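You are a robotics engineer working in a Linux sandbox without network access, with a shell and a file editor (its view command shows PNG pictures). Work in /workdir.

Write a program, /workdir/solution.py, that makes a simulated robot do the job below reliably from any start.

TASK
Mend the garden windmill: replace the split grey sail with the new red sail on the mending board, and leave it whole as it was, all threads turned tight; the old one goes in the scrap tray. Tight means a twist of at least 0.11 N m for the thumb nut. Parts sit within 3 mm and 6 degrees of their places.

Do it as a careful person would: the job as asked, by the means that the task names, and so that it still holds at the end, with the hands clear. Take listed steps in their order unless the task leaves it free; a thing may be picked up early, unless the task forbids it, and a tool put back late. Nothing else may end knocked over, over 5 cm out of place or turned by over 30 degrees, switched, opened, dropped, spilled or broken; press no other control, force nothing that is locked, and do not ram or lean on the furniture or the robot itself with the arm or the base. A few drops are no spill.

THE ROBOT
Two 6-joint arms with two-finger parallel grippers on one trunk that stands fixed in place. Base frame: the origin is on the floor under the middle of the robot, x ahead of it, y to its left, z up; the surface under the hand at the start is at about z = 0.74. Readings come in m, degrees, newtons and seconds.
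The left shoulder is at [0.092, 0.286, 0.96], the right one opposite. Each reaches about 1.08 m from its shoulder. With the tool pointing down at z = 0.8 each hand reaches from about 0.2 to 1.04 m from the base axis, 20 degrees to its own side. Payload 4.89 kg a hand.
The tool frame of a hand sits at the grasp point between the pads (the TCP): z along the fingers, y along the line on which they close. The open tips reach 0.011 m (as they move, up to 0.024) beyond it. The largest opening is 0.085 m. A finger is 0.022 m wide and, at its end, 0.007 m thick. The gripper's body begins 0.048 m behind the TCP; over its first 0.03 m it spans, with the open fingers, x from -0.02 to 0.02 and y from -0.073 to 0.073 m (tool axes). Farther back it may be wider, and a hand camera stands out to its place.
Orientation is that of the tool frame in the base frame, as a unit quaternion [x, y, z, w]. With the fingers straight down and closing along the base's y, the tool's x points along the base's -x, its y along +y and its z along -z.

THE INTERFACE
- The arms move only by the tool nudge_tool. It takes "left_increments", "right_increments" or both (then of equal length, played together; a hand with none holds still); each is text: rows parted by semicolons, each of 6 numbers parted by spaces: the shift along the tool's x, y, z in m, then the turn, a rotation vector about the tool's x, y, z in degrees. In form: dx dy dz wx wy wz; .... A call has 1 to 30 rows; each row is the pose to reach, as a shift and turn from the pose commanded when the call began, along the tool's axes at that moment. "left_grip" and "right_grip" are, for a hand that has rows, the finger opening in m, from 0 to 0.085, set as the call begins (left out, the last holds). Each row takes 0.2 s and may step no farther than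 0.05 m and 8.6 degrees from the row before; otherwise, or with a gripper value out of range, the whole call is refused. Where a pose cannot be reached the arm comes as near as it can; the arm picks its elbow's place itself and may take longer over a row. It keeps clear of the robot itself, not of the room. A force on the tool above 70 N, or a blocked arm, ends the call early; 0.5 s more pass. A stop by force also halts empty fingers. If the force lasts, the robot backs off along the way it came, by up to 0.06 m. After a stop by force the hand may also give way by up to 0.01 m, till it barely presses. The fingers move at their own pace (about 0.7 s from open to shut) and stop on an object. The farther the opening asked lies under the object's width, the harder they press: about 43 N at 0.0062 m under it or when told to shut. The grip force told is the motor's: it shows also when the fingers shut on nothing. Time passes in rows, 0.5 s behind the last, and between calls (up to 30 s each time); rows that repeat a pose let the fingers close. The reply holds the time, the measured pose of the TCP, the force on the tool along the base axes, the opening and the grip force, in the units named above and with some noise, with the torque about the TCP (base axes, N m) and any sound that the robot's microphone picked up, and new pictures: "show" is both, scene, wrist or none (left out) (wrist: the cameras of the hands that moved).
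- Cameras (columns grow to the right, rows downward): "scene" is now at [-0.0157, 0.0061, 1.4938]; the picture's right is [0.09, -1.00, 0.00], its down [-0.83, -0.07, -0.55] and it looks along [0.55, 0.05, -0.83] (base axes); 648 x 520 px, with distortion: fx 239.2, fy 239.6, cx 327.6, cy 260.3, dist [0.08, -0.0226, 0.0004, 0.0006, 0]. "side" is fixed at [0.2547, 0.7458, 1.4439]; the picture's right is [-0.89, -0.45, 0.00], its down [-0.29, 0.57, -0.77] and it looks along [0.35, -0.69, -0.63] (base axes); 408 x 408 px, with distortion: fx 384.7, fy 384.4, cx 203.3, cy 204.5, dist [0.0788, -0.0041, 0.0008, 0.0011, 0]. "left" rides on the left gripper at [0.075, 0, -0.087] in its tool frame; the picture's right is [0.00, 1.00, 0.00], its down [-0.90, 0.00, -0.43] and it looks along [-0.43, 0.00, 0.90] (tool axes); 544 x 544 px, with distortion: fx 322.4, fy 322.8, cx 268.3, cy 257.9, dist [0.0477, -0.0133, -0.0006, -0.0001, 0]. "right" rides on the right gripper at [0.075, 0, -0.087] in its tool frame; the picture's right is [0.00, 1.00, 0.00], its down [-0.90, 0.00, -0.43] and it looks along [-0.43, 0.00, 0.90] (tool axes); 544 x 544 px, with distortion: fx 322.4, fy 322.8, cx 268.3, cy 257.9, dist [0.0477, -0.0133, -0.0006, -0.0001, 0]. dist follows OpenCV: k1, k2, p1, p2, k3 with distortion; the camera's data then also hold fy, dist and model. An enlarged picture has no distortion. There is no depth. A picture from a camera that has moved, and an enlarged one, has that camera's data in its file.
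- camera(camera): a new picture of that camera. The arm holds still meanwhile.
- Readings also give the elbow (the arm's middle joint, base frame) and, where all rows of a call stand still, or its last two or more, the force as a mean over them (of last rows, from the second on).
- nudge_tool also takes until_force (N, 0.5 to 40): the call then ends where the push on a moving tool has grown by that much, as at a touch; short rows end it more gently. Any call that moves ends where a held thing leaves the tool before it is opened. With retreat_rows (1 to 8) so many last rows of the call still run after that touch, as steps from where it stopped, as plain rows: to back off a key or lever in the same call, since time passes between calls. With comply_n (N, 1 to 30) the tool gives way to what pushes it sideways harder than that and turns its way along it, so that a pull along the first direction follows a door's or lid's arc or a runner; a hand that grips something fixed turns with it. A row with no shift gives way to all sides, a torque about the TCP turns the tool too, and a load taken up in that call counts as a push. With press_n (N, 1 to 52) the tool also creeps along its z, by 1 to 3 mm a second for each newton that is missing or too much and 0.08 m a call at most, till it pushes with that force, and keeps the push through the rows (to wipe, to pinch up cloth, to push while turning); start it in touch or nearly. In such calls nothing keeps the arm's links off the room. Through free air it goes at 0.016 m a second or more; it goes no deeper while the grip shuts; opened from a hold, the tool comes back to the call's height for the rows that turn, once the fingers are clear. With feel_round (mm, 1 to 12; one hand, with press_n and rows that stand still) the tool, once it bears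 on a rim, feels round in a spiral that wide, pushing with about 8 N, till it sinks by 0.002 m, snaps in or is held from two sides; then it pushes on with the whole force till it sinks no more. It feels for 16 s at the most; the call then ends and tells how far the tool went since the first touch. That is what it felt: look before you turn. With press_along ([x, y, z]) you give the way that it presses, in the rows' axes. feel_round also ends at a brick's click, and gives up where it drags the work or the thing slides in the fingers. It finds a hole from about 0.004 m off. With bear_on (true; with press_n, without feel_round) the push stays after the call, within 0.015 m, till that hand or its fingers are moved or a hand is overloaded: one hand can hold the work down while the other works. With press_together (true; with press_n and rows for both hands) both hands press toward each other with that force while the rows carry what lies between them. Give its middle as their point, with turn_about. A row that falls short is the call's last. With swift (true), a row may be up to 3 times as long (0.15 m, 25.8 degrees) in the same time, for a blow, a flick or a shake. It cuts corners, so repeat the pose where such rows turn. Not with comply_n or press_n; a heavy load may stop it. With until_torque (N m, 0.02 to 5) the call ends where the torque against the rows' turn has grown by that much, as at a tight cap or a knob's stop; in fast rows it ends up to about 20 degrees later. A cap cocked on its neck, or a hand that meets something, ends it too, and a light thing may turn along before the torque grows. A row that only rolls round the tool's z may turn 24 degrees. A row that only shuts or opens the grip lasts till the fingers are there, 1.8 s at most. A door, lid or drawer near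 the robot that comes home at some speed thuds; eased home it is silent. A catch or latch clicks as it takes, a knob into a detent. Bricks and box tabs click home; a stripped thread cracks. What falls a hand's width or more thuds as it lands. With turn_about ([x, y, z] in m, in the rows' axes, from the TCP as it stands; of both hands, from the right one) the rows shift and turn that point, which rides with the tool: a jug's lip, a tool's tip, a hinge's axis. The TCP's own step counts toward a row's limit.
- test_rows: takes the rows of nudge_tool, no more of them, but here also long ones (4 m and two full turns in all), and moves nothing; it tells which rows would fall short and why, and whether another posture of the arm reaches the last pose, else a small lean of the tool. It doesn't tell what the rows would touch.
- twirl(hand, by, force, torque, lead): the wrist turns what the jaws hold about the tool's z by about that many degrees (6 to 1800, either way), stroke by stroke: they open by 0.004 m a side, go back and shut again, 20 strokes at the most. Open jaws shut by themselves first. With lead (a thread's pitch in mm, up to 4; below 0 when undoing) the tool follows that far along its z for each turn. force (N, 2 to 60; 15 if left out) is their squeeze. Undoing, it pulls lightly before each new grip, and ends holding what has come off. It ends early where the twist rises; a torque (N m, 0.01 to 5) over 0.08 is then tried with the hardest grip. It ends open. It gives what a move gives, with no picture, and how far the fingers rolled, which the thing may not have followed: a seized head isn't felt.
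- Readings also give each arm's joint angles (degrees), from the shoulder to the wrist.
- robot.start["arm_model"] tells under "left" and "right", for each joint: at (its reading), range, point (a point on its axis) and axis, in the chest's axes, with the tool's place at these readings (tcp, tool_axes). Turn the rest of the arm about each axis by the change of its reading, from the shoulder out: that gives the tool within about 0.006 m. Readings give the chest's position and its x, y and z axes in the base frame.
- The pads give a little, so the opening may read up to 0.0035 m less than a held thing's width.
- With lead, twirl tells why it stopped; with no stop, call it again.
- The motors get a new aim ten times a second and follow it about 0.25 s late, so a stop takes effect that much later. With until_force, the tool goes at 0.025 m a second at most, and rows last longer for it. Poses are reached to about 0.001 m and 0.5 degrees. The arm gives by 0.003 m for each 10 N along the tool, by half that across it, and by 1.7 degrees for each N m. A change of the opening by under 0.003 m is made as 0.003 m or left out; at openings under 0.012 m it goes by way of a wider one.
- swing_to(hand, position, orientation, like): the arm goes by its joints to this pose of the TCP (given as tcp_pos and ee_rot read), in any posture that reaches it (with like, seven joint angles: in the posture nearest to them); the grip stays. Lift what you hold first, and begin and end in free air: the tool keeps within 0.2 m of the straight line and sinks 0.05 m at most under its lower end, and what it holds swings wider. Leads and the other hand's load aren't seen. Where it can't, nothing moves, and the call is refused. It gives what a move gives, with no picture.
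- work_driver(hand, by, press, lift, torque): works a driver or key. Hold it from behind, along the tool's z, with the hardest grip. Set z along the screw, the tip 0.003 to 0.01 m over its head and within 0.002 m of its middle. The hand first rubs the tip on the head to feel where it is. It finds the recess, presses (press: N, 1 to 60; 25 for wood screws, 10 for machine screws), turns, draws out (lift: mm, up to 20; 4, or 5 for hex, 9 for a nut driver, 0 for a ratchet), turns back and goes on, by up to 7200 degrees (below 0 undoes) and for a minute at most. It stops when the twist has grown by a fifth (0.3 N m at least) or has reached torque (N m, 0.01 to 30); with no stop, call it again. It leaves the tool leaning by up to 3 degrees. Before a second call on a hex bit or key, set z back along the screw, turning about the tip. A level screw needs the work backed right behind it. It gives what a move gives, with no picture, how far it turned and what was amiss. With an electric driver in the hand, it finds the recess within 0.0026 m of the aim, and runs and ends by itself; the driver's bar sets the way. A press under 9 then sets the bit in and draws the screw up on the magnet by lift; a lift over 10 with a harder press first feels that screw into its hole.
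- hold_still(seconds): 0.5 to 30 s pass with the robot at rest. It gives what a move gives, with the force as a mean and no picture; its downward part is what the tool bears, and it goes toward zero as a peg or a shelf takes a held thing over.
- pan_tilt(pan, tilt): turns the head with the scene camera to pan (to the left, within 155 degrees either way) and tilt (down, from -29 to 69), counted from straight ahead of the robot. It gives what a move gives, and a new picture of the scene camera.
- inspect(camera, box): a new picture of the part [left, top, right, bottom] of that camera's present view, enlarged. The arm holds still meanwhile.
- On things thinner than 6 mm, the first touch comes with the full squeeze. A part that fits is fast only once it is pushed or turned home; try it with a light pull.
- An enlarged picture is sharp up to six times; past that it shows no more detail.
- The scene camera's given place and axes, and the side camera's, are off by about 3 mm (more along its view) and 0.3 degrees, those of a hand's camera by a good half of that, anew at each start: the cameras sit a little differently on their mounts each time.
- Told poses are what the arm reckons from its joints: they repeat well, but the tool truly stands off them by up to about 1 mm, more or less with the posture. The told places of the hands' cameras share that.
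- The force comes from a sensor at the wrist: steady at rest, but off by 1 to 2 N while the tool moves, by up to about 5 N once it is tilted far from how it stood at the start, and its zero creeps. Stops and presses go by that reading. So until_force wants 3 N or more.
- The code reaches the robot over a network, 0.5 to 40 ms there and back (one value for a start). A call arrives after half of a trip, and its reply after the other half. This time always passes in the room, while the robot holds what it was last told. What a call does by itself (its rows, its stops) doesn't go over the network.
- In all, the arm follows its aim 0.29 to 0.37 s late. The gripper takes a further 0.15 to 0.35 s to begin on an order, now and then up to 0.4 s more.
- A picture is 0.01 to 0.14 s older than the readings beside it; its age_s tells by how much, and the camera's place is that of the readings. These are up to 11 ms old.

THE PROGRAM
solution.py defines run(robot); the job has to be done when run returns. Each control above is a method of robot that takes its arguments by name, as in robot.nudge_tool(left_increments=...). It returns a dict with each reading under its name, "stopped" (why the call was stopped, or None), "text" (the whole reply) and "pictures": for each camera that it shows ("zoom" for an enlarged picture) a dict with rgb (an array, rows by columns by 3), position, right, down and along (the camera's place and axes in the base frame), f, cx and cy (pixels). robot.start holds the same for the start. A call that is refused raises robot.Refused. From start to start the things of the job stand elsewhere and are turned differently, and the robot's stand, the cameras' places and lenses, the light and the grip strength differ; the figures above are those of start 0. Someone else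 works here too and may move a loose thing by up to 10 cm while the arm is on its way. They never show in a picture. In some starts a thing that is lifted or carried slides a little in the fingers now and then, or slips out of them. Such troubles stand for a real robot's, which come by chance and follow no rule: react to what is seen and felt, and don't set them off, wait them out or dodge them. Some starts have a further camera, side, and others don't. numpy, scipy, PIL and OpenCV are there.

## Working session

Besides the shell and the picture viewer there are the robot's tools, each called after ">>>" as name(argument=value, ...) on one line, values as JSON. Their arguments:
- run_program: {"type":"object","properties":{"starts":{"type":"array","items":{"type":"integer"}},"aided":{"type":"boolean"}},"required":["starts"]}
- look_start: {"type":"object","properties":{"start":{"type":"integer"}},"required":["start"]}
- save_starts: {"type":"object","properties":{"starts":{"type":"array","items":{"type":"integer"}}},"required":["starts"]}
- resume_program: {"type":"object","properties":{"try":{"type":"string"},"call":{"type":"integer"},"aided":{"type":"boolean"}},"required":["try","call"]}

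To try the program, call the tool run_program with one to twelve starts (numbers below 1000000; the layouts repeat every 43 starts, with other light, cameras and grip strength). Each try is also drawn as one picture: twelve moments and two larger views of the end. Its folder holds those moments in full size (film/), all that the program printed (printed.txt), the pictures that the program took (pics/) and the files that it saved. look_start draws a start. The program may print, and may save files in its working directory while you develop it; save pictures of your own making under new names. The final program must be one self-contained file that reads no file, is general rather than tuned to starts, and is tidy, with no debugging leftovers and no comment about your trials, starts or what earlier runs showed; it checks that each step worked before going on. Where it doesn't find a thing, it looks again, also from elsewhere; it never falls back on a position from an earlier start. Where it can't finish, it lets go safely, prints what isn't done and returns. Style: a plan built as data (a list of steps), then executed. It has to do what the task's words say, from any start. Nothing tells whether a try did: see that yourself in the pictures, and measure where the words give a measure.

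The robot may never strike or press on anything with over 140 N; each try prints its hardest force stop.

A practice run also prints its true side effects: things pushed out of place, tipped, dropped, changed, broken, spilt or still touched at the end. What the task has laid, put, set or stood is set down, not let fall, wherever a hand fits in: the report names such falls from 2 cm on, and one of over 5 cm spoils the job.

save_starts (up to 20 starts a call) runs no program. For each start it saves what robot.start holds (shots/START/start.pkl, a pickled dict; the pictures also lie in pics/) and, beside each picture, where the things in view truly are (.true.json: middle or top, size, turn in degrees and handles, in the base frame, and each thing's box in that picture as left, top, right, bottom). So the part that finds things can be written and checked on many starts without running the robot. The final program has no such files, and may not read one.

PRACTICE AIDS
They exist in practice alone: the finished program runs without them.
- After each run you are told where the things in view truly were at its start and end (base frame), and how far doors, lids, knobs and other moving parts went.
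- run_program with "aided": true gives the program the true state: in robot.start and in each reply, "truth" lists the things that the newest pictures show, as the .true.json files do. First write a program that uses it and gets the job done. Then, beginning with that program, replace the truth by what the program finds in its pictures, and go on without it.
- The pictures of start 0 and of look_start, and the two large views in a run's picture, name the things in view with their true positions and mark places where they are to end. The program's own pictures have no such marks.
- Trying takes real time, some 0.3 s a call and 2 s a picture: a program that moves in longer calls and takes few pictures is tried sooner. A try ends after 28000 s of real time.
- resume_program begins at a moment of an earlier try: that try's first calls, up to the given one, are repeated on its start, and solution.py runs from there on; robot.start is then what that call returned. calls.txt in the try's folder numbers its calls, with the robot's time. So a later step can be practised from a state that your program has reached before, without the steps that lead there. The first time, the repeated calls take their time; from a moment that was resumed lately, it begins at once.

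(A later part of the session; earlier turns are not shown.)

```bash
cd /workdir && cat src/50_bench.py src/60_hands.py
```

```text
# ---------------------------------------------------------------- what is on the bench, and how to look for it

SEEN = 0.5  # the least agreement with which a thing counts as seen


class Bench:
    """Keeps the poses of all things, moves the hands safely among them and finds them in pictures."""

    def __init__(self, robot):
        self.robot = robot
        self.arms = {side: Arm(robot, side) for side in ("left", "right")}
        self.scene = Camera(robot, "scene")
        self.hub, self.stake = Thing("windmill", HUB), Thing("stake", STAKE)
        self.board, self.surroundings = Thing("board", BOARD), Thing("surroundings", SURROUNDINGS)
        self.tray = Thing("scrap tray", TRAY, period=180)
        self.parts = {
            "nut": Thing("thumb nut", NUT, (UPRIGHT, ON_SIDE, UPSIDE_DOWN), 45, ring_grips(10.7, 29.6, (7, 3), 45), shift(z=39 * MM)),
            "bead": Thing("green bead", BEAD, (UPRIGHT, ON_SIDE), 15, ring_grips(7, 22, (4, 1, -2), 30), shift(z=25 * MM)),
            "disc": Thing("yellow disc", DISC, (UPRIGHT, ON_SIDE), 15, ring_grips(6, 54, (3.5, 1), 30), shift(z=13 * MM)),
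            "old sail": Thing("split grey sail", PALE_SAIL, SAIL_RESTS, 360, SAIL_GRIPS, sail_seat(0)),
            "new sail": Thing("new red sail", RED_SAIL, SAIL_RESTS, 360, SAIL_GRIPS, sail_seat(0))}
        others = [Thing("sail", shape) for shape in (PALE_SAIL, RED_SAIL, PALE_SAIL)]
        self.things = [self.hub, self.stake, self.board, self.surroundings, self.tray, *self.parts.values(), *others]
        self.hub.local = np.eye(4)
        for quarter, sail in enumerate([self.parts["old sail"], *others]):
            sail.settle(sail_seat(quarter, SAIL_DROOP), self.hub)
        for name in ("nut", "bead", "disc"):
            self.parts[name].settle(self.parts[name].seat, self.hub)

    def windmill(self, with_sails):
        """The shape of the hub with what it carries now. The sails sit loosely, so exact fits leave them out."""
        riders = [(thing.shape, thing.local) for thing in self.things if thing.carrier is self.hub]
        sails = [] if with_sails else [rider for rider in riders if rider[0] in (RED_SAIL, PALE_SAIL)]
        return assembled([(HUB, np.eye(4))] + [rider for rider in riders if not any(rider is sail for sail in sails)], sails)

    def lying(self, besides=None):
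        """The things whose places are known and that no hand holds, without one thing and what it carries."""
        return [thing for thing in self.things
                if not (thing.lost or thing.carrier and (thing.carrier is not self.hub or self.hub.lost))
                and thing is not besides and (besides is None or thing.carrier is not besides)]

    def room(self, shape, pose, besides=None):
        things = self.lying(besides)
        if besides is not None and self.surroundings in things:
            if SURROUNDINGS.clearance(carry(inverse(self.surroundings.pose), besides.middle)) < 0.04:
                things.remove(self.surroundings)
        return min(room_between(shape, pose, thing.shape, thing.pose) for thing in things)

    # ---- moving about

    def raised(self, arm, tool):
        """The same pose, at least so high that the hand and its load clear everything on the board."""
        lowest = underside(arm.hand(), tool)
        if arm.load:
            lowest = min(lowest, underside(arm.load.shape, tool @ arm.load.local))
        return shift(z=max(0.0, self.ceiling - lowest)) @ tool

    @property
    def ceiling(self):
        return TABLE + 0.15 if self.hub.lost else self.hub.pose[2, 3] + STUD_TOP + 22 * MM

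    def travel(self, arm, target, grip=None, alone=True):
        """Goes up, across and down; when it is to work alone, the other arm first gets out of the way."""
        if alone:
            self.park(*(other for other in self.arms.values() if other is not arm))
        stops = [stop for stop, end in ((self.raised(arm, arm.pose), arm.pose), (self.raised(arm, target), target))
                 if distance(stop, end) > 2 * MM]
        arm.go(*stops, target, grip=grip)

    def park(self, *arms):
        for arm in arms:
            if distance(arm.pose, arm.home) > 0.02:
                self.travel(arm, arm.home, alone=False)

    # ---- taking pictures

    def screens(self, subject):
        fixed = (self.board, self.surroundings)
        return [(thing.shape, thing.pose) for thing in self.lying(subject) if thing not in fixed]

    def snap(self, arm, subject, point, size):
        """A view from a hand as it stands."""
        held = [(other.load.shape, other.load.pose) for other in self.arms.values() if other.load not in (None, subject)]
        hands = [(other.hand(whole=other is not arm), other.pose) for other in self.arms.values()]
        return arm.camera.enlarge(arm.pose @ arm.mount, point, size, self.screens(subject) + held + hands)

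    def look_round(self, arm, subject, point, size, angles, count):
        """Views of a point from so many of the angles: yaw from the arm's own direction, and pitch."""
        outward, views = unit((point - arm.pivots[0]) * (1, 1, 0)), []
        for yaw, pitch in angles:
            tool = tool_down(heading(outward) + yaw, pitch)
            eye = tool @ arm.mount
            for far, back in itertools.product(max(0.19, 1.15 * size) * np.array([1.0, 1.3]), (0.0, 0.03, 0.06, 0.09)):
                aside = 0.4 * far * eye[:3, 0] * bool(arm.load)
                pose = moved_to(tool, point - far * eye[:3, 2] - place(eye) - back * outward + aside)
                if arm.solve(pose) is not None and underside(arm.hand(), pose) > self.ceiling - 0.045 \
                        and self.room(arm.hand(), pose) > 0.02:
                    self.travel(arm, pose, grip=None if arm.load else 0.085)
                    views.append(self.snap(arm, subject, point, size))
                    break
            if len(views) == count:
                break
        return views

    def nearest_arm(self, point):
        return min(self.arms.values(), key=lambda arm: np.linalg.norm(point - arm.pivots[0]) - 0.1 * (arm.side == "right"))

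    def overviews(self, thing):
        """Wide views to search for a thing, each with the middle and the radius of its ground."""
        self.park(*self.arms.values())
        ground = place(self.board.pose)
        last = ground if thing.local is None else np.r_[thing.middle[:2], ground[2]]
        for centre, size in ((last, 0.3),) * (thing.local is not None) + ((ground, 0.68),):
            yield self.scene.enlarge(camera_pose(self.scene.lens), centre, size, self.screens(thing)), centre, 0.68 * size
        for centre in [last] + [carry(self.board.pose, (0, y, 0)) for y in (-0.25, 0.0, 0.25)]:
            for angles in ((0, -25), (60, 0)):
                for view in self.look_round(self.nearest_arm(centre), thing, centre, 0.3, [angles], 1):
                    yield view, centre, 0.2

    # ---- finding things

    def recognise(self, thing, shape, views, centre, radius, held=FREE):
        """The likeliest poses of a thing that lies about a centre, each with its agreement, the best first."""
        found = []
        for rough in scan(thing, shape, views[0], centre, radius):
            if np.mean(views[0].shows(carry(rough, shape.points[::8]))) < 0.4:
                continue
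            pose = fit(shape, rough, views[:1], max(4.0, shape.size / 16 / MM), held)
            if len(views) > 1:
                pose = fit(shape, pose, views, 8, held)
            apart = all(room_between(shape, pose, *screen) > -6 * MM for screen in self.screens(thing))
            found.append((agreement(shape, pose, views) * apart, pose))
            if len(found) == 8:
                break
        return sorted(found, key=lambda entry: -entry[0])

    def find_windmill(self):
        """Finds the windmill roughly from the head, and the board from the way its stake lies."""
        self.park(*self.arms.values())
        shape = self.windmill(with_sails=True)
        for pan_tilt in (None, (0, 52), (25, 52), (-25, 52)):
            if pan_tilt:
                self.scene.lens = self.robot.pan_tilt(pan=pan_tilt[0], tilt=pan_tilt[1])["pictures"]["scene"]
            eye = camera_pose(self.scene.lens)
            centre = place(eye) + eye[:3, 2] * (TABLE + 0.048 - eye[2, 3]) / eye[2, 2]
            view = self.scene.enlarge(eye, centre, 0.75, ())
            share, pose = (self.recognise(self.hub, shape, [view], centre, 0.45, LEVEL) or [(0, None)])[0]
            if share > 0.7:
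                self.hub.settle(pose)
                view.screens = [(shape, pose)]
                stakes = [moved_to(turn(Z, yaw), place(pose) - HUB_HEIGHT * Z) for yaw in np.arange(0, 360, 1.5)]
                stake = max(stakes, key=lambda stake: np.mean(view.match(view.edges_of(STAKE, stake), 4 * MM)[1]))
                self.stake.settle(fit(STAKE, stake, [view], 5, held=[0, 1] + FLAT))
                for thing in (self.board, self.surroundings) * self.board.lost:
                    thing.settle(self.stake.pose)
                return
        raise Trouble("the windmill is not to be seen")

    def calibrate(self, side):
        """Views the windmill from three sides, which shows where a hand's camera truly sits.

        The left hand's view of the room then counts, and the other cameras are made to agree with it.
        """
        arm = self.arms[side]
        views = self.look_round(arm, self.hub, carry(self.hub.pose, 0.03 * Z), 0.125,
                                ((-75, 0), (0, 25), (75, 0), (-45, 10), (45, 10)), 3)
        shape = self.windmill(with_sails=False)
        pose = fit(self.windmill(with_sails=True), self.hub.pose, views, 16, LEVEL)
        before = [view.pose for view in views]
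        pose = fit(shape, pose, views, 6, LEVEL, calibrate=True)
        if len(views) < 3 or agreement(shape, pose, views) < SEEN:
            self.hub.lose()
            raise Trouble("the %s camera does not show the windmill clearly" % side)
        arm.camera.offset += place(inverse(before[0]) @ views[0].pose)
        moved = place(pose) - place(self.hub.pose)
        if side == "left":
            self.scene.bias += moved
            self.hub.settle(pose)
            for thing in (self.stake, self.board, self.surroundings):
                thing.settle(shift(*moved) @ thing.pose)
        else:
            arm.camera.bias -= moved * (1 if np.linalg.norm(moved) < 6 * MM else Z)
            arm.rest()

    def locate(self, thing):
        """Searches for a loose thing from afar, then measures its pose from two sides."""
        held = FLAT if thing is self.tray else FREE
        for view, centre, radius in self.overviews(thing):
            tried = []
            for height in (0.0, 0.07)[:1 + (thing.local is not None and thing is not self.tray)]:
                for share, rough in self.recognise(thing, thing.shape, [view], centre + height * Z, radius, held):
                    point = self.on_sight_line(view, carry(rough, thing.shape.middle), centre[2] + height + 0.01)
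                    if share > 0.7 and len(tried) < 3 and all(np.linalg.norm(point - other) > 0.03 for other in tried):
                        tried.append(point)
                        if self.confirm(thing, point, held):
                            return
        raise Trouble("the %s is not to be seen" % thing.name)

    @staticmethod
    def on_sight_line(view, point, height):
        eye = place(view.pose)
        return eye + (point - eye) * (height - eye[2]) / (point[2] - eye[2])

    def confirm(self, thing, point, held):
        angles = ((-60, 0), (60, 0), (0, 15), (0, -25))
        views = self.look_round(self.nearest_arm(point), thing, point, thing.shape.size + 0.06, angles, 2)
        found = self.recognise(thing, thing.shape, views, point - 0.01 * Z, 0.04, held) if len(views) == 2 else []
        if found and found[0][0] > SEEN:
            thing.settle(found[0][1])
        return not thing.lost

    def recheck(self, arm, thing):
        """Looks whether a thing still lies where it did, and follows a small shift."""
        shape = self.windmill(with_sails=False) if thing is self.hub else thing.shape
        view = self.snap(arm, thing, carry(thing.pose, shape.middle), shape.size + 0.02)
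        pose = thing.pose
        for widest in (3, 10):
            pose = fit(self.windmill(with_sails=True) if thing is self.hub else shape, pose, [view], widest, FLAT)
            pose = fit(shape, pose, [view], 1.5, FLAT)
            if agreement(shape, pose, [view]) > SEEN:
                thing.settle(pose)
                return view
        thing.lose()
        raise Trouble("the %s is no longer where it was" % thing.name)

    def peek(self, arm, thing, tool):
        """Rechecks a thing from a pose near tool in which the hand's load does not hide it."""
        aside = 0.035 + 0.3 * thing.shape.size
        for (ahead, more), side in itertools.product(((0.06, 0), (0.02, 0.015), (-0.02, 0.025), (-0.06, 0.03)), (1, -1)):
            level = tool_down(heading(-tool[:3, 0]))
            pose = self.raised(arm, moved_to(tool, thing.middle - level[:3, :3] @ (ahead, side * (aside + more), 0)))
            pose = shift(z=0.9 * max(0.0, thing.shape.size - 0.13)) @ pose
            if arm.solve(pose) is not None and self.room(arm.hand(), pose) > 0.012:
                self.travel(arm, pose)
                self.recheck(arm, thing)
                return

    def see_held(self, thing, arm=None):
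        """Measures how a thing sits in the fingers, by its own hand's camera or another's; tells if it could."""
        view = self.snap(arm or thing.carrier, thing, thing.middle, thing.shape.size + 0.025)
        tool = thing.carrier.pose
        pads = carry(tool, 0.018 * Z)
        slides = [np.eye(4)] + [shift(z=-drop * MM) @ about(pads, turn(tool[:3, 1], tip))
                                for drop, tip in itertools.product((0, 5), (0, 10, -10, 22, -22))]
        best = (0.0, None)
        for slide in slides:
            pose = fit(thing.shape, slide @ thing.pose, [view], 5)
            best = max(best, (agreement(thing.shape, pose, [view]), pose), key=lambda entry: entry[0])
            if best[0] > 0.8:
                break
        if best[0] > SEEN:
            thing.settle(best[1], thing.carrier)
        return best[0] > SEEN


# ---------------------------------------------------------------- taking things and putting them down

PLAY, STANDOFF = 12 * MM, 45 * MM  # how much wider than a thing the fingers open, and from how far they come

# Where a thing may go: poses on a host, how deep it sinks in there, and whether it is a close fit.
Spot = namedtuple("Spot", "host poses depth fitted most_lean")

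# Sideways tries, in mm, for a part that does not drop in at once.
FUMBLES = [(0, 0), (0, 0), (0.7, 0), (-0.7, 0), (0, 0.7), (0, -0.7), (1.4, 0), (-1.4, 0),
           (0.9, 0.9), (-0.9, -0.9), (0.9, -0.9), (-0.9, 0.9)]


def opened(grip):
    return hand_shape(round((grip.width + PLAY) / MM))


def shut(grip):
    return hand_shape(round(grip.width / MM) + 2)


def backed(tool, by=STANDOFF):
    return tool @ shift(z=-by)


class Hands(Bench):
    """Plans grips, and takes things from one place to another."""

    def aside(self, thing):
        """Free places on the board, to both sides of the stake."""
        places = ((90, 170), (-85, 180), (90, 250), (-85, 260), (-105, 10), (115, 10), (-30, -270), (-30, -150))
        upright = turn(Y, 7) if thing.grips is SAIL_GRIPS else UPRIGHT
        poses = [laid(thing.shape, turn(Z, yaw) @ upright, np.array([x, y, 0]) * MM)
                 for x, y in places for yaw in range(0, 360, 90)]
        return Spot(self.board, poses, 10 * MM, False, 50)

    def scrap(self, thing):
        places = ((0, 0), (0, 18), (0, -18), (12, 22), (-12, 22), (12, -22), (-12, -22))
        poses = [laid(thing.shape, turn(Z, yaw) @ turn(Y, 7), np.array([x, y, 4]) * MM) for x, y in places for yaw in (0, 180)]
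        return Spot(self.tray, poses, 28 * MM, False, 50)

    def seat(self, thing):
        if thing.grips is SAIL_GRIPS:
            return Spot(self.hub, [thing.seat], 18 * MM, True, 50)
        poses = [turn(Z, yaw) @ thing.seat for yaw in range(0, 360, 45)]
        return Spot(self.hub, poses, STUD_TOP - thing.seat[2, 3], True, 50)

    # ---- planning

    def grip_cost(self, arm, thing, pose, grip, most_lean=62):
        """How awkward a grip is for a thing at a pose; infinite where the hand has no room or no reach."""
        tool = pose @ grip.pose
        if lean(tool) > most_lean:
            return math.inf
        room = math.inf
        for shape, at in ((shut(grip), tool), *((opened(grip), backed(tool, by)) for by in (0, 0.02, STANDOFF))):
            room = min(room, self.room(shape, at, thing))
            if room < 1 * MM:
                return math.inf
        above = shift(z=max(0.0, self.ceiling + 0.05 - tool[2, 3])) @ tool
        if any(arm.solve(at) is None for at in (tool, backed(tool), above)):
            return math.inf
        return (lean(tool) / 25) ** 2 + (max(0.0, 3.5 - room / MM) / 2) ** 2

    def berth(self, arm, thing, grip, spot):
        """The cost and the pose on its host of the best place in a spot, for a thing held so."""
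        best = (math.inf, None)
        for rank, local in enumerate(spot.poses):
            pose = spot.host.pose @ local
            roll = angle_between((pose @ grip.pose)[:3, 0], arm.pose[:3, 0] if arm.load else arm.home[:3, 0])
            cost = roll / 400 + 0.04 * rank * (not spot.fitted)
            if cost > best[0] or lean(pose @ grip.pose) > spot.most_lean:
                continue
            if not spot.fitted:
                room = min(self.room(thing.shape, shift(z=up * MM) @ pose, thing) for up in (12, 30, 48, 66))
                if room < 5 * MM:
                    continue
                cost += max(0.0, 10 - room / MM) / 5
            cost += self.grip_cost(arm, thing, pose, grip, spot.most_lean)
            best = min(best, (cost, local), key=lambda entry: entry[0])
        return best

    @staticmethod
    def sound_grips(thing, pose):
        """The grips from above, for a thing at a pose, whose fingers touch it only where they should."""
        for grip in sorted(thing.grips, key=lambda grip: grip.cost + (lean(pose @ grip.pose) / 25) ** 2):
            if lean(pose @ grip.pose) < 62 and room_between(shut(grip), grip.pose, thing.shape, np.eye(4)) > 0 \
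                    and room_between(opened(grip), backed(grip.pose, 0.02), thing.shape, np.eye(4)) > 2 * MM:
                yield grip

    def direct_grip(self, arm, thing, spot):
        """The best grip with which one arm can both take a thing and put it in a spot, or None."""
        choices = []
        for grip in self.sound_grips(thing, thing.pose):
            if any(lean(spot.host.pose @ local @ grip.pose) < spot.most_lean for local in spot.poses):
                cost = grip.cost + self.grip_cost(arm, thing, thing.pose, grip)
                cost += self.berth(arm, thing, grip, spot)[0] if cost < math.inf else 0
                roll = angle_between((thing.pose @ grip.pose)[:3, 0], arm.home[:3, 0])
                if cost < math.inf:
                    choices.append((cost + roll / 1000, grip))
                if len(choices) == 12:
                    break
        return min(choices, key=lambda entry: entry[0])[1] if choices else None

    def meeting(self, giver, giving, taker, taking, thing):
        """A pose of a thing in the air at which one hand can take it from the other, or None."""
        one, other = giving.pose[:3, 2], taking.pose[:3, 2]
        ways = ((shut(giving), giving.pose, opened(taking), taking.pose), (opened(giving), giving.pose, shut(taking), taking.pose))
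        if not 65 < angle_between(one, other) < 155 or any(
                room_between(still, at, moving, backed(to, by)) < 4 * MM
                for way in ways for still, at, moving, to in (way, way[2:] + way[:2]) for by in (0, 0.02)):
            return None
        across, up = unit(one - other) * (1 if giver.side == "right" else -1), -unit(one + other)
        attitude = inverse(frame([np.cross(across, up), across, up], (place(giving.pose) + place(taking.pose)) / 2))
        for (x, y), yaw, tip in itertools.product(((-0.06, -0.16), (-0.12, -0.05), (-0.12, 0.1)), (0, 25, -25), (0, -20, 20)):
            pose = moved_to(turn(Z, yaw) @ turn(Y, tip), carry(self.board.pose, (x, y, 0.21))) @ attitude
            if all(arm.solve(at) is not None and self.room(opened(grip), at, thing) > 0.02
                   for arm, grip in ((giver, giving), (taker, taking))
                   for at in (pose @ grip.pose, backed(pose @ grip.pose, 0.08))):
                return pose
        return None

    def relay(self, giver, taker, thing, spot):
        """Grips for both hands, and a meeting pose, for a thing that no hand can turn far enough alone."""
        givings = [(grip.cost + self.grip_cost(giver, thing, thing.pose, grip), grip)
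                   for grip in self.sound_grips(thing, thing.pose)]
        takings = [(grip.cost + self.berth(taker, thing, grip, spot)[0], grip)
                   for grip in itertools.islice(self.sound_grips(thing, spot.host.pose @ spot.poses[0]), 60)]
        pairs = [(a + b + (angle_between(giving.pose[:3, 2], taking.pose[:3, 2]) / 60 - 1.5) ** 2, giving, taking)
                 for a, giving in givings for b, taking in takings if a + b < math.inf]
        for _, giving, taking in sorted(pairs, key=lambda entry: entry[0]):
            pose = self.meeting(giver, giving, taker, taking, thing)
            if pose is not None:
                return giving, taking, pose
        return None

    # ---- doing

    def reach(self, arm, tool):
        """Brings the open fingers round a thing, from the standoff."""
        arm.home_in(backed(tool, 22 * MM))
        if arm.feel(tool, pace=4 * MM, force=6):
            raise Trouble("the %s fingers met something" % arm.side)

    def seize(self, arm, thing, grip):
        self.reach(arm, thing.pose @ grip.pose)
        arm.grasp(grip.width)
        arm.load = thing
        thing.settle(arm.pose @ inverse(grip.pose), arm)

    def release(self, arm, host=None):
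        """Opens the fingers and draws them back."""
        thing, arm.load = arm.load, None
        if thing.carrier is arm:
            thing.settle(thing.pose, host)
        arm.set_gap(arm.width + PLAY)
        arm.go(backed(arm.pose), pace=12 * MM)

    def pick(self, arm, thing, grip):
        self.travel(arm, backed(thing.pose @ grip.pose), grip.width + PLAY)
        self.recheck(arm, thing.carrier or thing)
        self.seize(arm, thing, grip)
        arm.go(shift(z=max(0.04, self.seat(thing).depth + 0.012)) @ arm.pose, pace=8 * MM)
        self.see_held(thing)

    def take(self, thing, spot, side):
        """Gets a thing into a hand so that it can go to a spot: the named hand if that will do."""
        if thing.lost:
            self.locate(thing)
        arms = sorted(self.arms.values(), key=lambda arm: arm.side != side)
        for arm in arms:
            grip = self.direct_grip(arm, thing, spot)
            if grip:
                return self.pick(arm, thing, grip)
        for giver, taker in (arms, arms[::-1]):
            plan = self.relay(giver, taker, thing, spot)
            if plan:
                giving, taking, pose = plan
                self.pick(giver, thing, giving)
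                self.travel(giver, pose @ inverse(thing.local))
                self.travel(taker, backed(pose @ taking.pose, 0.07), taking.width + PLAY, alone=False)
                if not self.see_held(thing, taker):
                    raise Trouble("the %s hand cannot make out the %s" % (taker.side, thing.name))
                self.seize(taker, thing, taking)
                self.release(giver)
                self.see_held(thing)
                return None
        thing.lose()
        raise Trouble("no hand can take hold of the %s" % thing.name)

    def held_berth(self, thing, spot):
        arm = thing.carrier
        return self.berth(arm, thing, Grip(inverse(thing.local), arm.width, 0), spot)[1]

    def lower(self, thing, spot):
        """Takes a held thing to a spot and lowers it till it rests there; the fingers stay shut."""
        arm, goal = thing.carrier, self.held_berth(thing, spot)
        if goal is None:
            raise Trouble("there is no room for the %s on the %s" % (thing.name, spot.host.name))

        def tool(height, x=0.0, y=0.0):
            return shift(z=height) @ spot.host.pose @ goal @ shift(x * MM, y * MM) @ inverse(thing.local)

        if spot.host is not self.board:
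            self.peek(arm, spot.host, tool(spot.depth))
        self.travel(arm, tool(spot.depth + 12 * MM))
        for x, y in FUMBLES if spot.fitted else FUMBLES[:1]:
            if not self.see_held(thing) and spot.fitted:
                raise Trouble("the %s cannot be made out in the fingers" % thing.name)
            arm.home_in(tool(spot.depth + 3 * MM, x, y))
            if not arm.feel(tool(-7 * MM, x, y), pace=(1.5 if spot.fitted else 2.5) * MM):
                raise Trouble("the %s found nothing to rest on" % thing.name)
            if arm.pose[2, 3] - tool(0)[2, 3] < (3 if spot.fitted else 8) * MM:
                return
            arm.go(tool(spot.depth + 6 * MM, x, y), pace=8 * MM)
        raise Trouble("the %s does not go down into its place" % thing.name)

    def set_down(self, thing):
        arm = thing.carrier
        self.lower(thing, self.aside(thing))
        self.release(arm)

    def fetch(self, thing, spot, side):
        """Sees to it that a hand holds a thing in a way that suits a spot."""
        if isinstance(thing.carrier, Arm) and not (self.see_held(thing) and self.held_berth(thing, spot) is not None):
            self.set_down(thing)
            thing.lose()
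        if not isinstance(thing.carrier, Arm):
            self.take(thing, spot, side)
        return thing.carrier
```

```bash
cd /workdir && cat src/70_job.py; cat build.py dev/tail.py; ls src dev runs
```

```text
# ---------------------------------------------------------------- the steps of the job

STROKE = 225  # degrees for each turn of the wrist: a whole number of the nut's flats
SNUG, TIGHT = 0.06, 0.18  # N m; the task asks for 0.11 at the least


class Job(Hands):
    """Each step begins from what is known now, so it can be tried again after a trouble."""

    def survey(self):
        if self.hub.lost:
            self.find_windmill()

    def reach_nut(self, arm, way):
        """Brings the open fingers round the nut on its stud, with the wrist wound up to turn it one way."""
        nut = self.parts["nut"]
        level = [grip for grip in nut.grips if lean(grip.pose) < 1 and grip.cost == 0]
        best = lambda: max(level, key=lambda grip: arm.roll_left(nut.pose @ grip.pose, way))
        self.travel(arm, backed(nut.pose @ best().pose), level[0].width + PLAY)
        view = self.recheck(arm, self.hub)
        poses = [fit(NUT, nut.pose @ turn(Z, yaw), [view], 3, held=[0, 1] + LEVEL) for yaw in (0, 15, -15)]
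        pose = max(poses, key=lambda pose: agreement(NUT, pose, [view]))
        if agreement(NUT, pose, [view]) < SEEN:
            nut.lose()
            raise Trouble("the nut is not on its stud")
        nut.settle(pose, self.hub)
        grip = best()
        arm.go(backed(nut.pose @ grip.pose))
        self.reach(arm, nut.pose @ grip.pose)
        return grip

    def turn_nut(self, arm, degrees, sink=0.0, **options):
        """Turns the gripped nut, following its thread."""
        nut, start = self.parts["nut"], arm.pose
        stopped = arm.stroke(place(self.hub.pose), degrees, THREAD_PITCH * degrees / 360 - sink, **options)
        if nut.carrier is self.hub:
            turned = degrees + wrapped(heading(arm.pose[:3, 0]) - heading(start[:3, 0]) - degrees + 170 * np.sign(degrees) * bool(stopped)) \
                - 170 * np.sign(degrees) * bool(stopped)
            nut.local = shift(z=THREAD_PITCH * turned / 360) @ turn(Z, turned) @ nut.local
        return stopped

    def wind_back(self, arm, grip, degrees):
        arm.set_gap(grip.width + PLAY)
        arm.stroke(place(self.hub.pose), degrees)
        arm.home_in(moved_to(arm.aim, place(self.parts["nut"].pose @ grip.pose)))

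    def undo_nut(self, side):
        arm, nut = self.arms[side], self.parts["nut"]
        if nut.carrier is not self.hub:
            return
        grip = self.reach_nut(arm, 1)
        for _ in range(16):
            arm.rest()
            slack = arm.force[2]
            arm.grasp(grip.width)
            self.turn_nut(arm, STROKE)
            if not arm.tug(slack):
                arm.load = nut
                nut.settle(nut.pose, arm)
                if arm.feel(shift(z=8 * MM) @ arm.pose, force=3):
                    raise Trouble("the nut still holds on its thread")
                arm.go(shift(z=20 * MM) @ arm.pose)
                return
            self.wind_back(arm, grip, -STROKE)
        raise Trouble("the nut does not come off")

    def set_aside(self, name, side):
        thing = self.parts[name]
        if isinstance(thing.carrier, Arm):
            self.see_held(thing)
        else:
            self.take(thing, self.aside(thing), side)
        arm = thing.carrier
        self.set_down(thing)
        self.recheck(arm, thing)

    def discard(self, name, side):
        thing = self.parts[name]
        if self.tray.lost:
            self.locate(self.tray)
        if thing.lost:
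            self.locate(thing)
        if not self.in_tray(thing):
            arm = self.fetch(thing, self.scrap(thing), side)
            self.lower(thing, self.scrap(thing))
            self.release(arm)
            self.travel(arm, shift(z=0.08) @ arm.pose, grip=0.085)
            self.recheck(arm, self.tray)
            view = self.snap(arm, thing, thing.middle, 0.17)
            pose = fit(thing.shape, thing.pose, [view], 12)
            thing.settle(pose)
            if agreement(thing.shape, pose, [view]) < SEEN or not self.in_tray(thing):
                thing.lose()
                raise Trouble("the %s is not to be seen in the tray" % thing.name)

    def in_tray(self, thing):
        corners = carry(inverse(self.tray.pose) @ thing.pose, thing.shape.corners)
        return thing.carrier is None and np.all(np.abs(corners[:, :2]) < (0.085, 0.06)) and corners[:, 2].min() < 0.015

    def mount(self, name, side):
        thing = self.parts[name]
        if thing.lost:
            self.locate(thing)
        if not self.in_place(thing):
            arm = self.fetch(thing, self.seat(thing), side)
            self.lower(thing, self.seat(thing))
            self.release(arm)
            self.recheck(arm, self.hub)
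            view = self.snap(arm, thing, thing.middle, thing.shape.size + 0.025)
            thing.settle(fit(thing.shape, thing.pose, [view], 5))
            if agreement(thing.shape, thing.pose, [view]) < SEEN or not self.in_place(thing):
                thing.lose()
                raise Trouble("the %s is not to be seen in its place" % thing.name)
        thing.settle(self.hub.pose @ (sail_seat(0, SAIL_DROOP) if thing.grips is SAIL_GRIPS else thing.seat), self.hub)

    def in_place(self, thing):
        off = inverse(self.hub.pose @ thing.seat) @ thing.pose
        askew = np.linalg.norm(rotation_vector(off)) if thing.period == 360 else angle_between(off[:3, 2] * np.sign(off[2, 2]), Z)
        moved = carry(off, thing.shape.middle) - thing.shape.middle if thing.period < 360 else place(off)
        return not isinstance(thing.carrier, Arm) and np.linalg.norm(moved) < 3 * MM and askew < 6

    def start_nut(self, side):
        """Sets the nut on the stud's tip and turns it till its thread has caught."""
        nut = self.parts["nut"]
        poses = [turn(Z, yaw) @ shift(z=STUD_TOP - 1 * MM) for yaw in range(0, 360, 45)]
        arm = self.fetch(nut, Spot(self.hub, poses, 1 * MM, True, 10), side)
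        wound = max(poses, key=lambda pose: arm.roll_left(self.hub.pose @ pose @ inverse(nut.local), -1))
        arm.rest()
        slack = arm.force[2]
        self.lower(nut, Spot(self.hub, [wound], 1 * MM, True, 12))
        arm.play([shift(z=-0.7 * MM) @ arm.aim] * 2)
        self.turn_nut(arm, -280)
        if not arm.tug(slack):
            raise Trouble("the nut's thread has not caught")
        self.release(arm, self.hub)
        nut.local = turn(Z, heading(nut.local[:3, 0])) @ shift(z=nut.local[2, 3])

    def tighten_nut(self, side):
        arm = self.arms[side]
        grip = self.reach_nut(arm, -1)
        for _ in range(16):
            arm.rest()
            idle = arm.moment[2]
            arm.grasp(grip.width)
            if self.turn_nut(arm, -STROKE, until_torque=SNUG):
                break
            self.wind_back(arm, grip, STROKE)
        else:
            raise Trouble("the nut turns on and on")
        for _ in range(16):
            twists = []
            for _ in range(3):
                arm.rest()
                twists.append(abs(arm.moment[2] - idle))
            if np.mean(twists) > TIGHT:
                arm.set_gap(grip.width + PLAY)
                arm.go(backed(arm.pose), pace=12 * MM)
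                return
            self.turn_nut(arm, -4)
        raise Trouble("the nut does not get tight")

    def finish(self):
        self.park(*self.arms.values())

    def recover(self):
        """After a trouble, opens any fingers that carry nothing, and raises both hands."""
        for arm in self.arms.values():
            arm.rest()
            if not arm.load and distance(arm.pose, arm.home) > 0.02:
                arm.aim = arm.pose.copy()
                arm.set_gap(max(arm.gap, arm.width) + PLAY / 2)
                arm.go(backed(arm.pose, 0.03), pace=10 * MM)
        self.survey()


# ---------------------------------------------------------------- the plan

PLAN = [
    ("find the windmill", Job.survey),
    ("calibrate the left camera", Job.calibrate, "left"),
    ("calibrate the right camera", Job.calibrate, "right"),
    ("undo the thumb nut", Job.undo_nut, "left"),
    ("set the thumb nut aside", Job.set_aside, "nut", "left"),
    ("set the green bead aside", Job.set_aside, "bead", "left"),
    ("set the yellow disc aside", Job.set_aside, "disc", "left"),
    ("put the split sail in the scrap tray", Job.discard, "old sail", "right"),
    ("fit the new sail", Job.mount, "new sail", "right"),
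    ("put the yellow disc back", Job.mount, "disc", "left"),
    ("put the green bead back", Job.mount, "bead", "left"),
    ("start the thumb nut on its thread", Job.start_nut, "left"),
    ("turn the thumb nut tight", Job.tighten_nut, "left"),
    ("clear the hands", Job.finish),
]
TRIES = 4


def run(robot):
    job = Job(robot)
    for number, (title, step, *details) in enumerate(PLAN):
        for attempt in range(TRIES):
            try:
                if attempt:
                    job.recover()
                step(job, *details)
                break
            except (Trouble, robot.Refused) as trouble:
                print("%s: %s" % (title, trouble))
        else:
            print("Not done: " + "; ".join(entry[0] for entry in PLAN[number:]))
            return
    print("The windmill is mended.")
"""build.py [clean | dev [until TITLE] [resume RUN TITLE] [extra FILE]]"""
import sys,glob,pickle,numpy as np
a=sys.argv[1:]
src=''.join(open(f).read() for f in sorted(glob.glob('/workdir/src/*.py')))
if a and a[0]=='dev':
    if 'extra' in a: src+=open(a[a.index('extra')+1]).read()
    src+=open('/workdir/dev/tail.py').read()
    if 'until' in a: src+='\nUNTIL=%r\n'%a[a.index('until')+1]
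    if 'resume' in a:
        run,title=a[a.index('resume')+1:a.index('resume')+3]
        st=[s for s in pickle.load(open(f'/workdir/runs/{run}/states.pkl','rb')) if s['after']==title][-1]
        n=int(run.split('start')[1])%43
        st['arm_model']=pickle.load(open(f'/workdir/shots/{n}/start.pkl','rb'))['arm_model']
        def plain(x):
            if isinstance(x,np.ndarray): return x.tolist()
            if isinstance(x,(list,tuple)): return [plain(y) for y in x]
            if isinstance(x,dict): return {k:plain(v) for k,v in x.items()}
            return x.item() if isinstance(x,np.generic) else x
        src+='\nRESUME=%r\n'%plain(st); print('resume call',st['call'])
open('/workdir/solution.py','w').write(src); compile(src,'solution.py','exec')


# ======== dev harness
import pickle, time, sys, os, traceback
np.set_printoptions(precision=2, suppress=True, linewidth=200)
_LOG = open("log.txt", "w"); _S = dict(n=0, truth={}, clock=0.0, t0=time.time(), k=0, pics=[])
def _log(*a): print(*a, file=_LOG); _LOG.flush()
_NAMES = {"thumb nut": "thumb nut", "green bead": "green spacer bead", "yellow disc": "yellow face disc", "split grey sail": "split grey sail",
          "new red sail": "red sail", "scrap tray": "scrap tray", "windmill": "windmill hub"}
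class _Proxy:
    def __init__(s, robot): s.r = robot; s.start = robot.start; s.Refused = robot.Refused
    def __getattr__(s, name):
        def call(**k):
            rep = getattr(s.r, name)(**k); _S["n"] += 1
            if rep.get("truth"): _S["truth"] = rep["truth"]
            if name == "inspect":
                _S["pics"].append(rep["pictures"]["zoom"]); return rep
            _S["clock"] = rep.get("clock", _S["clock"])
            side = "left" if "left_increments" in k else "right" if "right_increments" in k else _S.get("side", "left"); _S["side"] = side
            rows = k.get(side + "_increments", "").count(";") + 1
            opt = {a.replace(side + "_", ""): round(b, 4) for a, b in k.items() if not a.endswith("increments")}
            _log("  #%d t%.0f %s %s r%d" % (_S["n"], _S["clock"], name[:5], side[0], rows), opt or "", "p", np.array(rep[side + "_tcp_pos"]) * 1e3, "f", np.array(rep.get(side + "_mean force", rep[side + "_ft_force"])),
                 "mz", rep[side + "_moment"][2], "g", round(rep[side + "_finger_gap"] * 1e3, 1), "j6", rep[side + "_joint angles"][-1], "STOP " + rep["stopped"] if rep["stopped"] else "",
                 [(a, b) for a, b in rep.items() if "sound" in a or "heard" in a] or "")
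            if rep["stopped"] and "touch" not in rep["stopped"]: _log("   TEXT", rep["text"][:300].replace("\n", " | "))
            return rep
        return call
_vinit = View.__init__
def _vi(s, picture, *a): _vinit(s, picture, *a); s.rgb = picture["rgb"]; s.no = _S["n"]; s.best = -1
View.__init__ = _vi
_agree = agreement
def agreement(shape, pose, views):
    a = _agree(shape, pose, views); _S["last"] = a
    for v in views:
        if a > v.best or getattr(v, "shape", None) is not shape:
            v.k = getattr(v, "k", 0) + (getattr(v, "shape", shape) is not shape); v.best = a; v.shape = shape
            im = v.rgb.copy(); p, _, _, o = v.edges_of(shape, pose)
            for u, oo in zip(v.project(p)[0], o): cv2.circle(im, tuple(int(x * 16) for x in u), 16, (0, 255, 255) if oo else (0, 80, 255), -1, cv2.LINE_AA, 4)
            cv2.putText(im, "%d %.2f" % (v.no, a), (4, 40), 0, 0.8, (255, 0, 255), 2)
            cv2.imwrite("fit_%03d_%d.jpg" % (v.no, v.k), im[:, :, ::-1])
    _log("     agree %.2f %s <- %s" % (a, [v.no for v in views], sys._getframe(1).f_code.co_name))
    return a
_settle = Thing.settle
def _st(s, pose, carrier=None):
    old = None if s.local is None else s.pose
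    _settle(s, pose, carrier)
    if _S["n"] and s.name in _NAMES:
        mid = place(s.pose) - 0.012 * Z if s.name == "windmill" else s.middle
        T = [np.array(t["centre"]) for t in _S["truth"] if t["name"] == _NAMES[s.name]]
        err = min((mid - t for t in T), key=np.linalg.norm) * 1e3 if T else ""
        _log("    SET", s.name, "<-", sys._getframe(1).f_code.co_name, mid * 1e3, Rotation.from_matrix(s.pose[:3, :3]).as_euler("ZYX", degrees=True).round(1), "err", err,
             "d", "" if old is None else (place(s.pose) - place(old)) * 1e3, "" if not isinstance(carrier, Arm) else "inhand %s %s" % (place(s.local) * 1e3, rotation_vector(turn(Y, 180) @ s.local).round(1)))
Thing.settle = _st
def _wrap(entry):
    title, step, *d = entry
    def f(job, *a):
        _log("STEP", title, "call", _S["n"], "clock", _S["clock"], "real %.0f" % (time.time() - _S["t0"]))
        try: return step(job, *a)
        except Exception as e: _log("TROUBLE", repr(e)); raise
        finally:
            state = {t.name + str(i): (getattr(t.carrier, "side", getattr(t.carrier, "name", None)), t.local, t.lost) for i, t in enumerate(job.things)}
            state["cams"] = [(c.offset, c.bias) for c in (job.scene, job.arms["left"].camera, job.arms["right"].camera)]
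            state["widths"] = [a.width for a in job.arms.values()]; state["call"] = _S["n"]; state["after"] = title
            _S.setdefault("states", []).append(state); pickle.dump(_S["states"], open("states.pkl", "wb"))
    return (title, f, *d)
PLAN[:] = [_wrap(e) for e in PLAN]
_run = run
def run(robot):
    if "RESUME" in globals():
        st = RESUME; _S["n"] = st["call"]; init = Job.__init__
        robot.start["pictures"] = {n: robot.camera(camera=n)["pictures"][n] for n in ("scene", "left", "right")}
        robot.start.setdefault("arm_model", st["arm_model"]); _S["n"] += 3
        def again(job, r):
            init(job, r)
            for c, (o, b) in zip((job.scene, job.arms["left"].camera, job.arms["right"].camera), st["cams"]): c.offset, c.bias = np.array(o), np.array(b)
            for a, w in zip(job.arms.values(), st["widths"]): a.note(r.start); a.aim = a.pose.copy(); a.width = w
            for i, t in enumerate(job.things):
                c, l, t.lost = st[t.name + str(i)]; t.local = None if l is None else np.array(l)
                t.carrier = job.hub if c == "windmill" else job.arms.get(c)
                if c in job.arms: job.arms[c].load = t
        Job.__init__ = again
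        del PLAN[:[e[0] for e in PLAN].index(st["after"]) + 1]
    if "UNTIL" in globals(): del PLAN[[e[0] for e in PLAN].index(UNTIL) + 1:]
    _run(_Proxy(robot))
    _log("END clock", _S["clock"], "real %.0f" % (time.time() - _S["t0"]))
dev:
base.py
e1.py
e2.py
e3.py
e4.py
e5.py
g1.py
handfit.py
lib.py
mont.py
shapefit.py
show.py
t_plan.py
t_scan.py
t_tray.py
tail.py

runs:
004_start0
005_start0
006_start0
007_start0
008_start0
008_start13
008_start23
008_start39
009_start0
010_start0
011_start0

src:
10_geometry.py
20_shapes.py
25_parts.py
30_vision.py
40_arm.py
50_bench.py
60_hands.py
70_job.py
```

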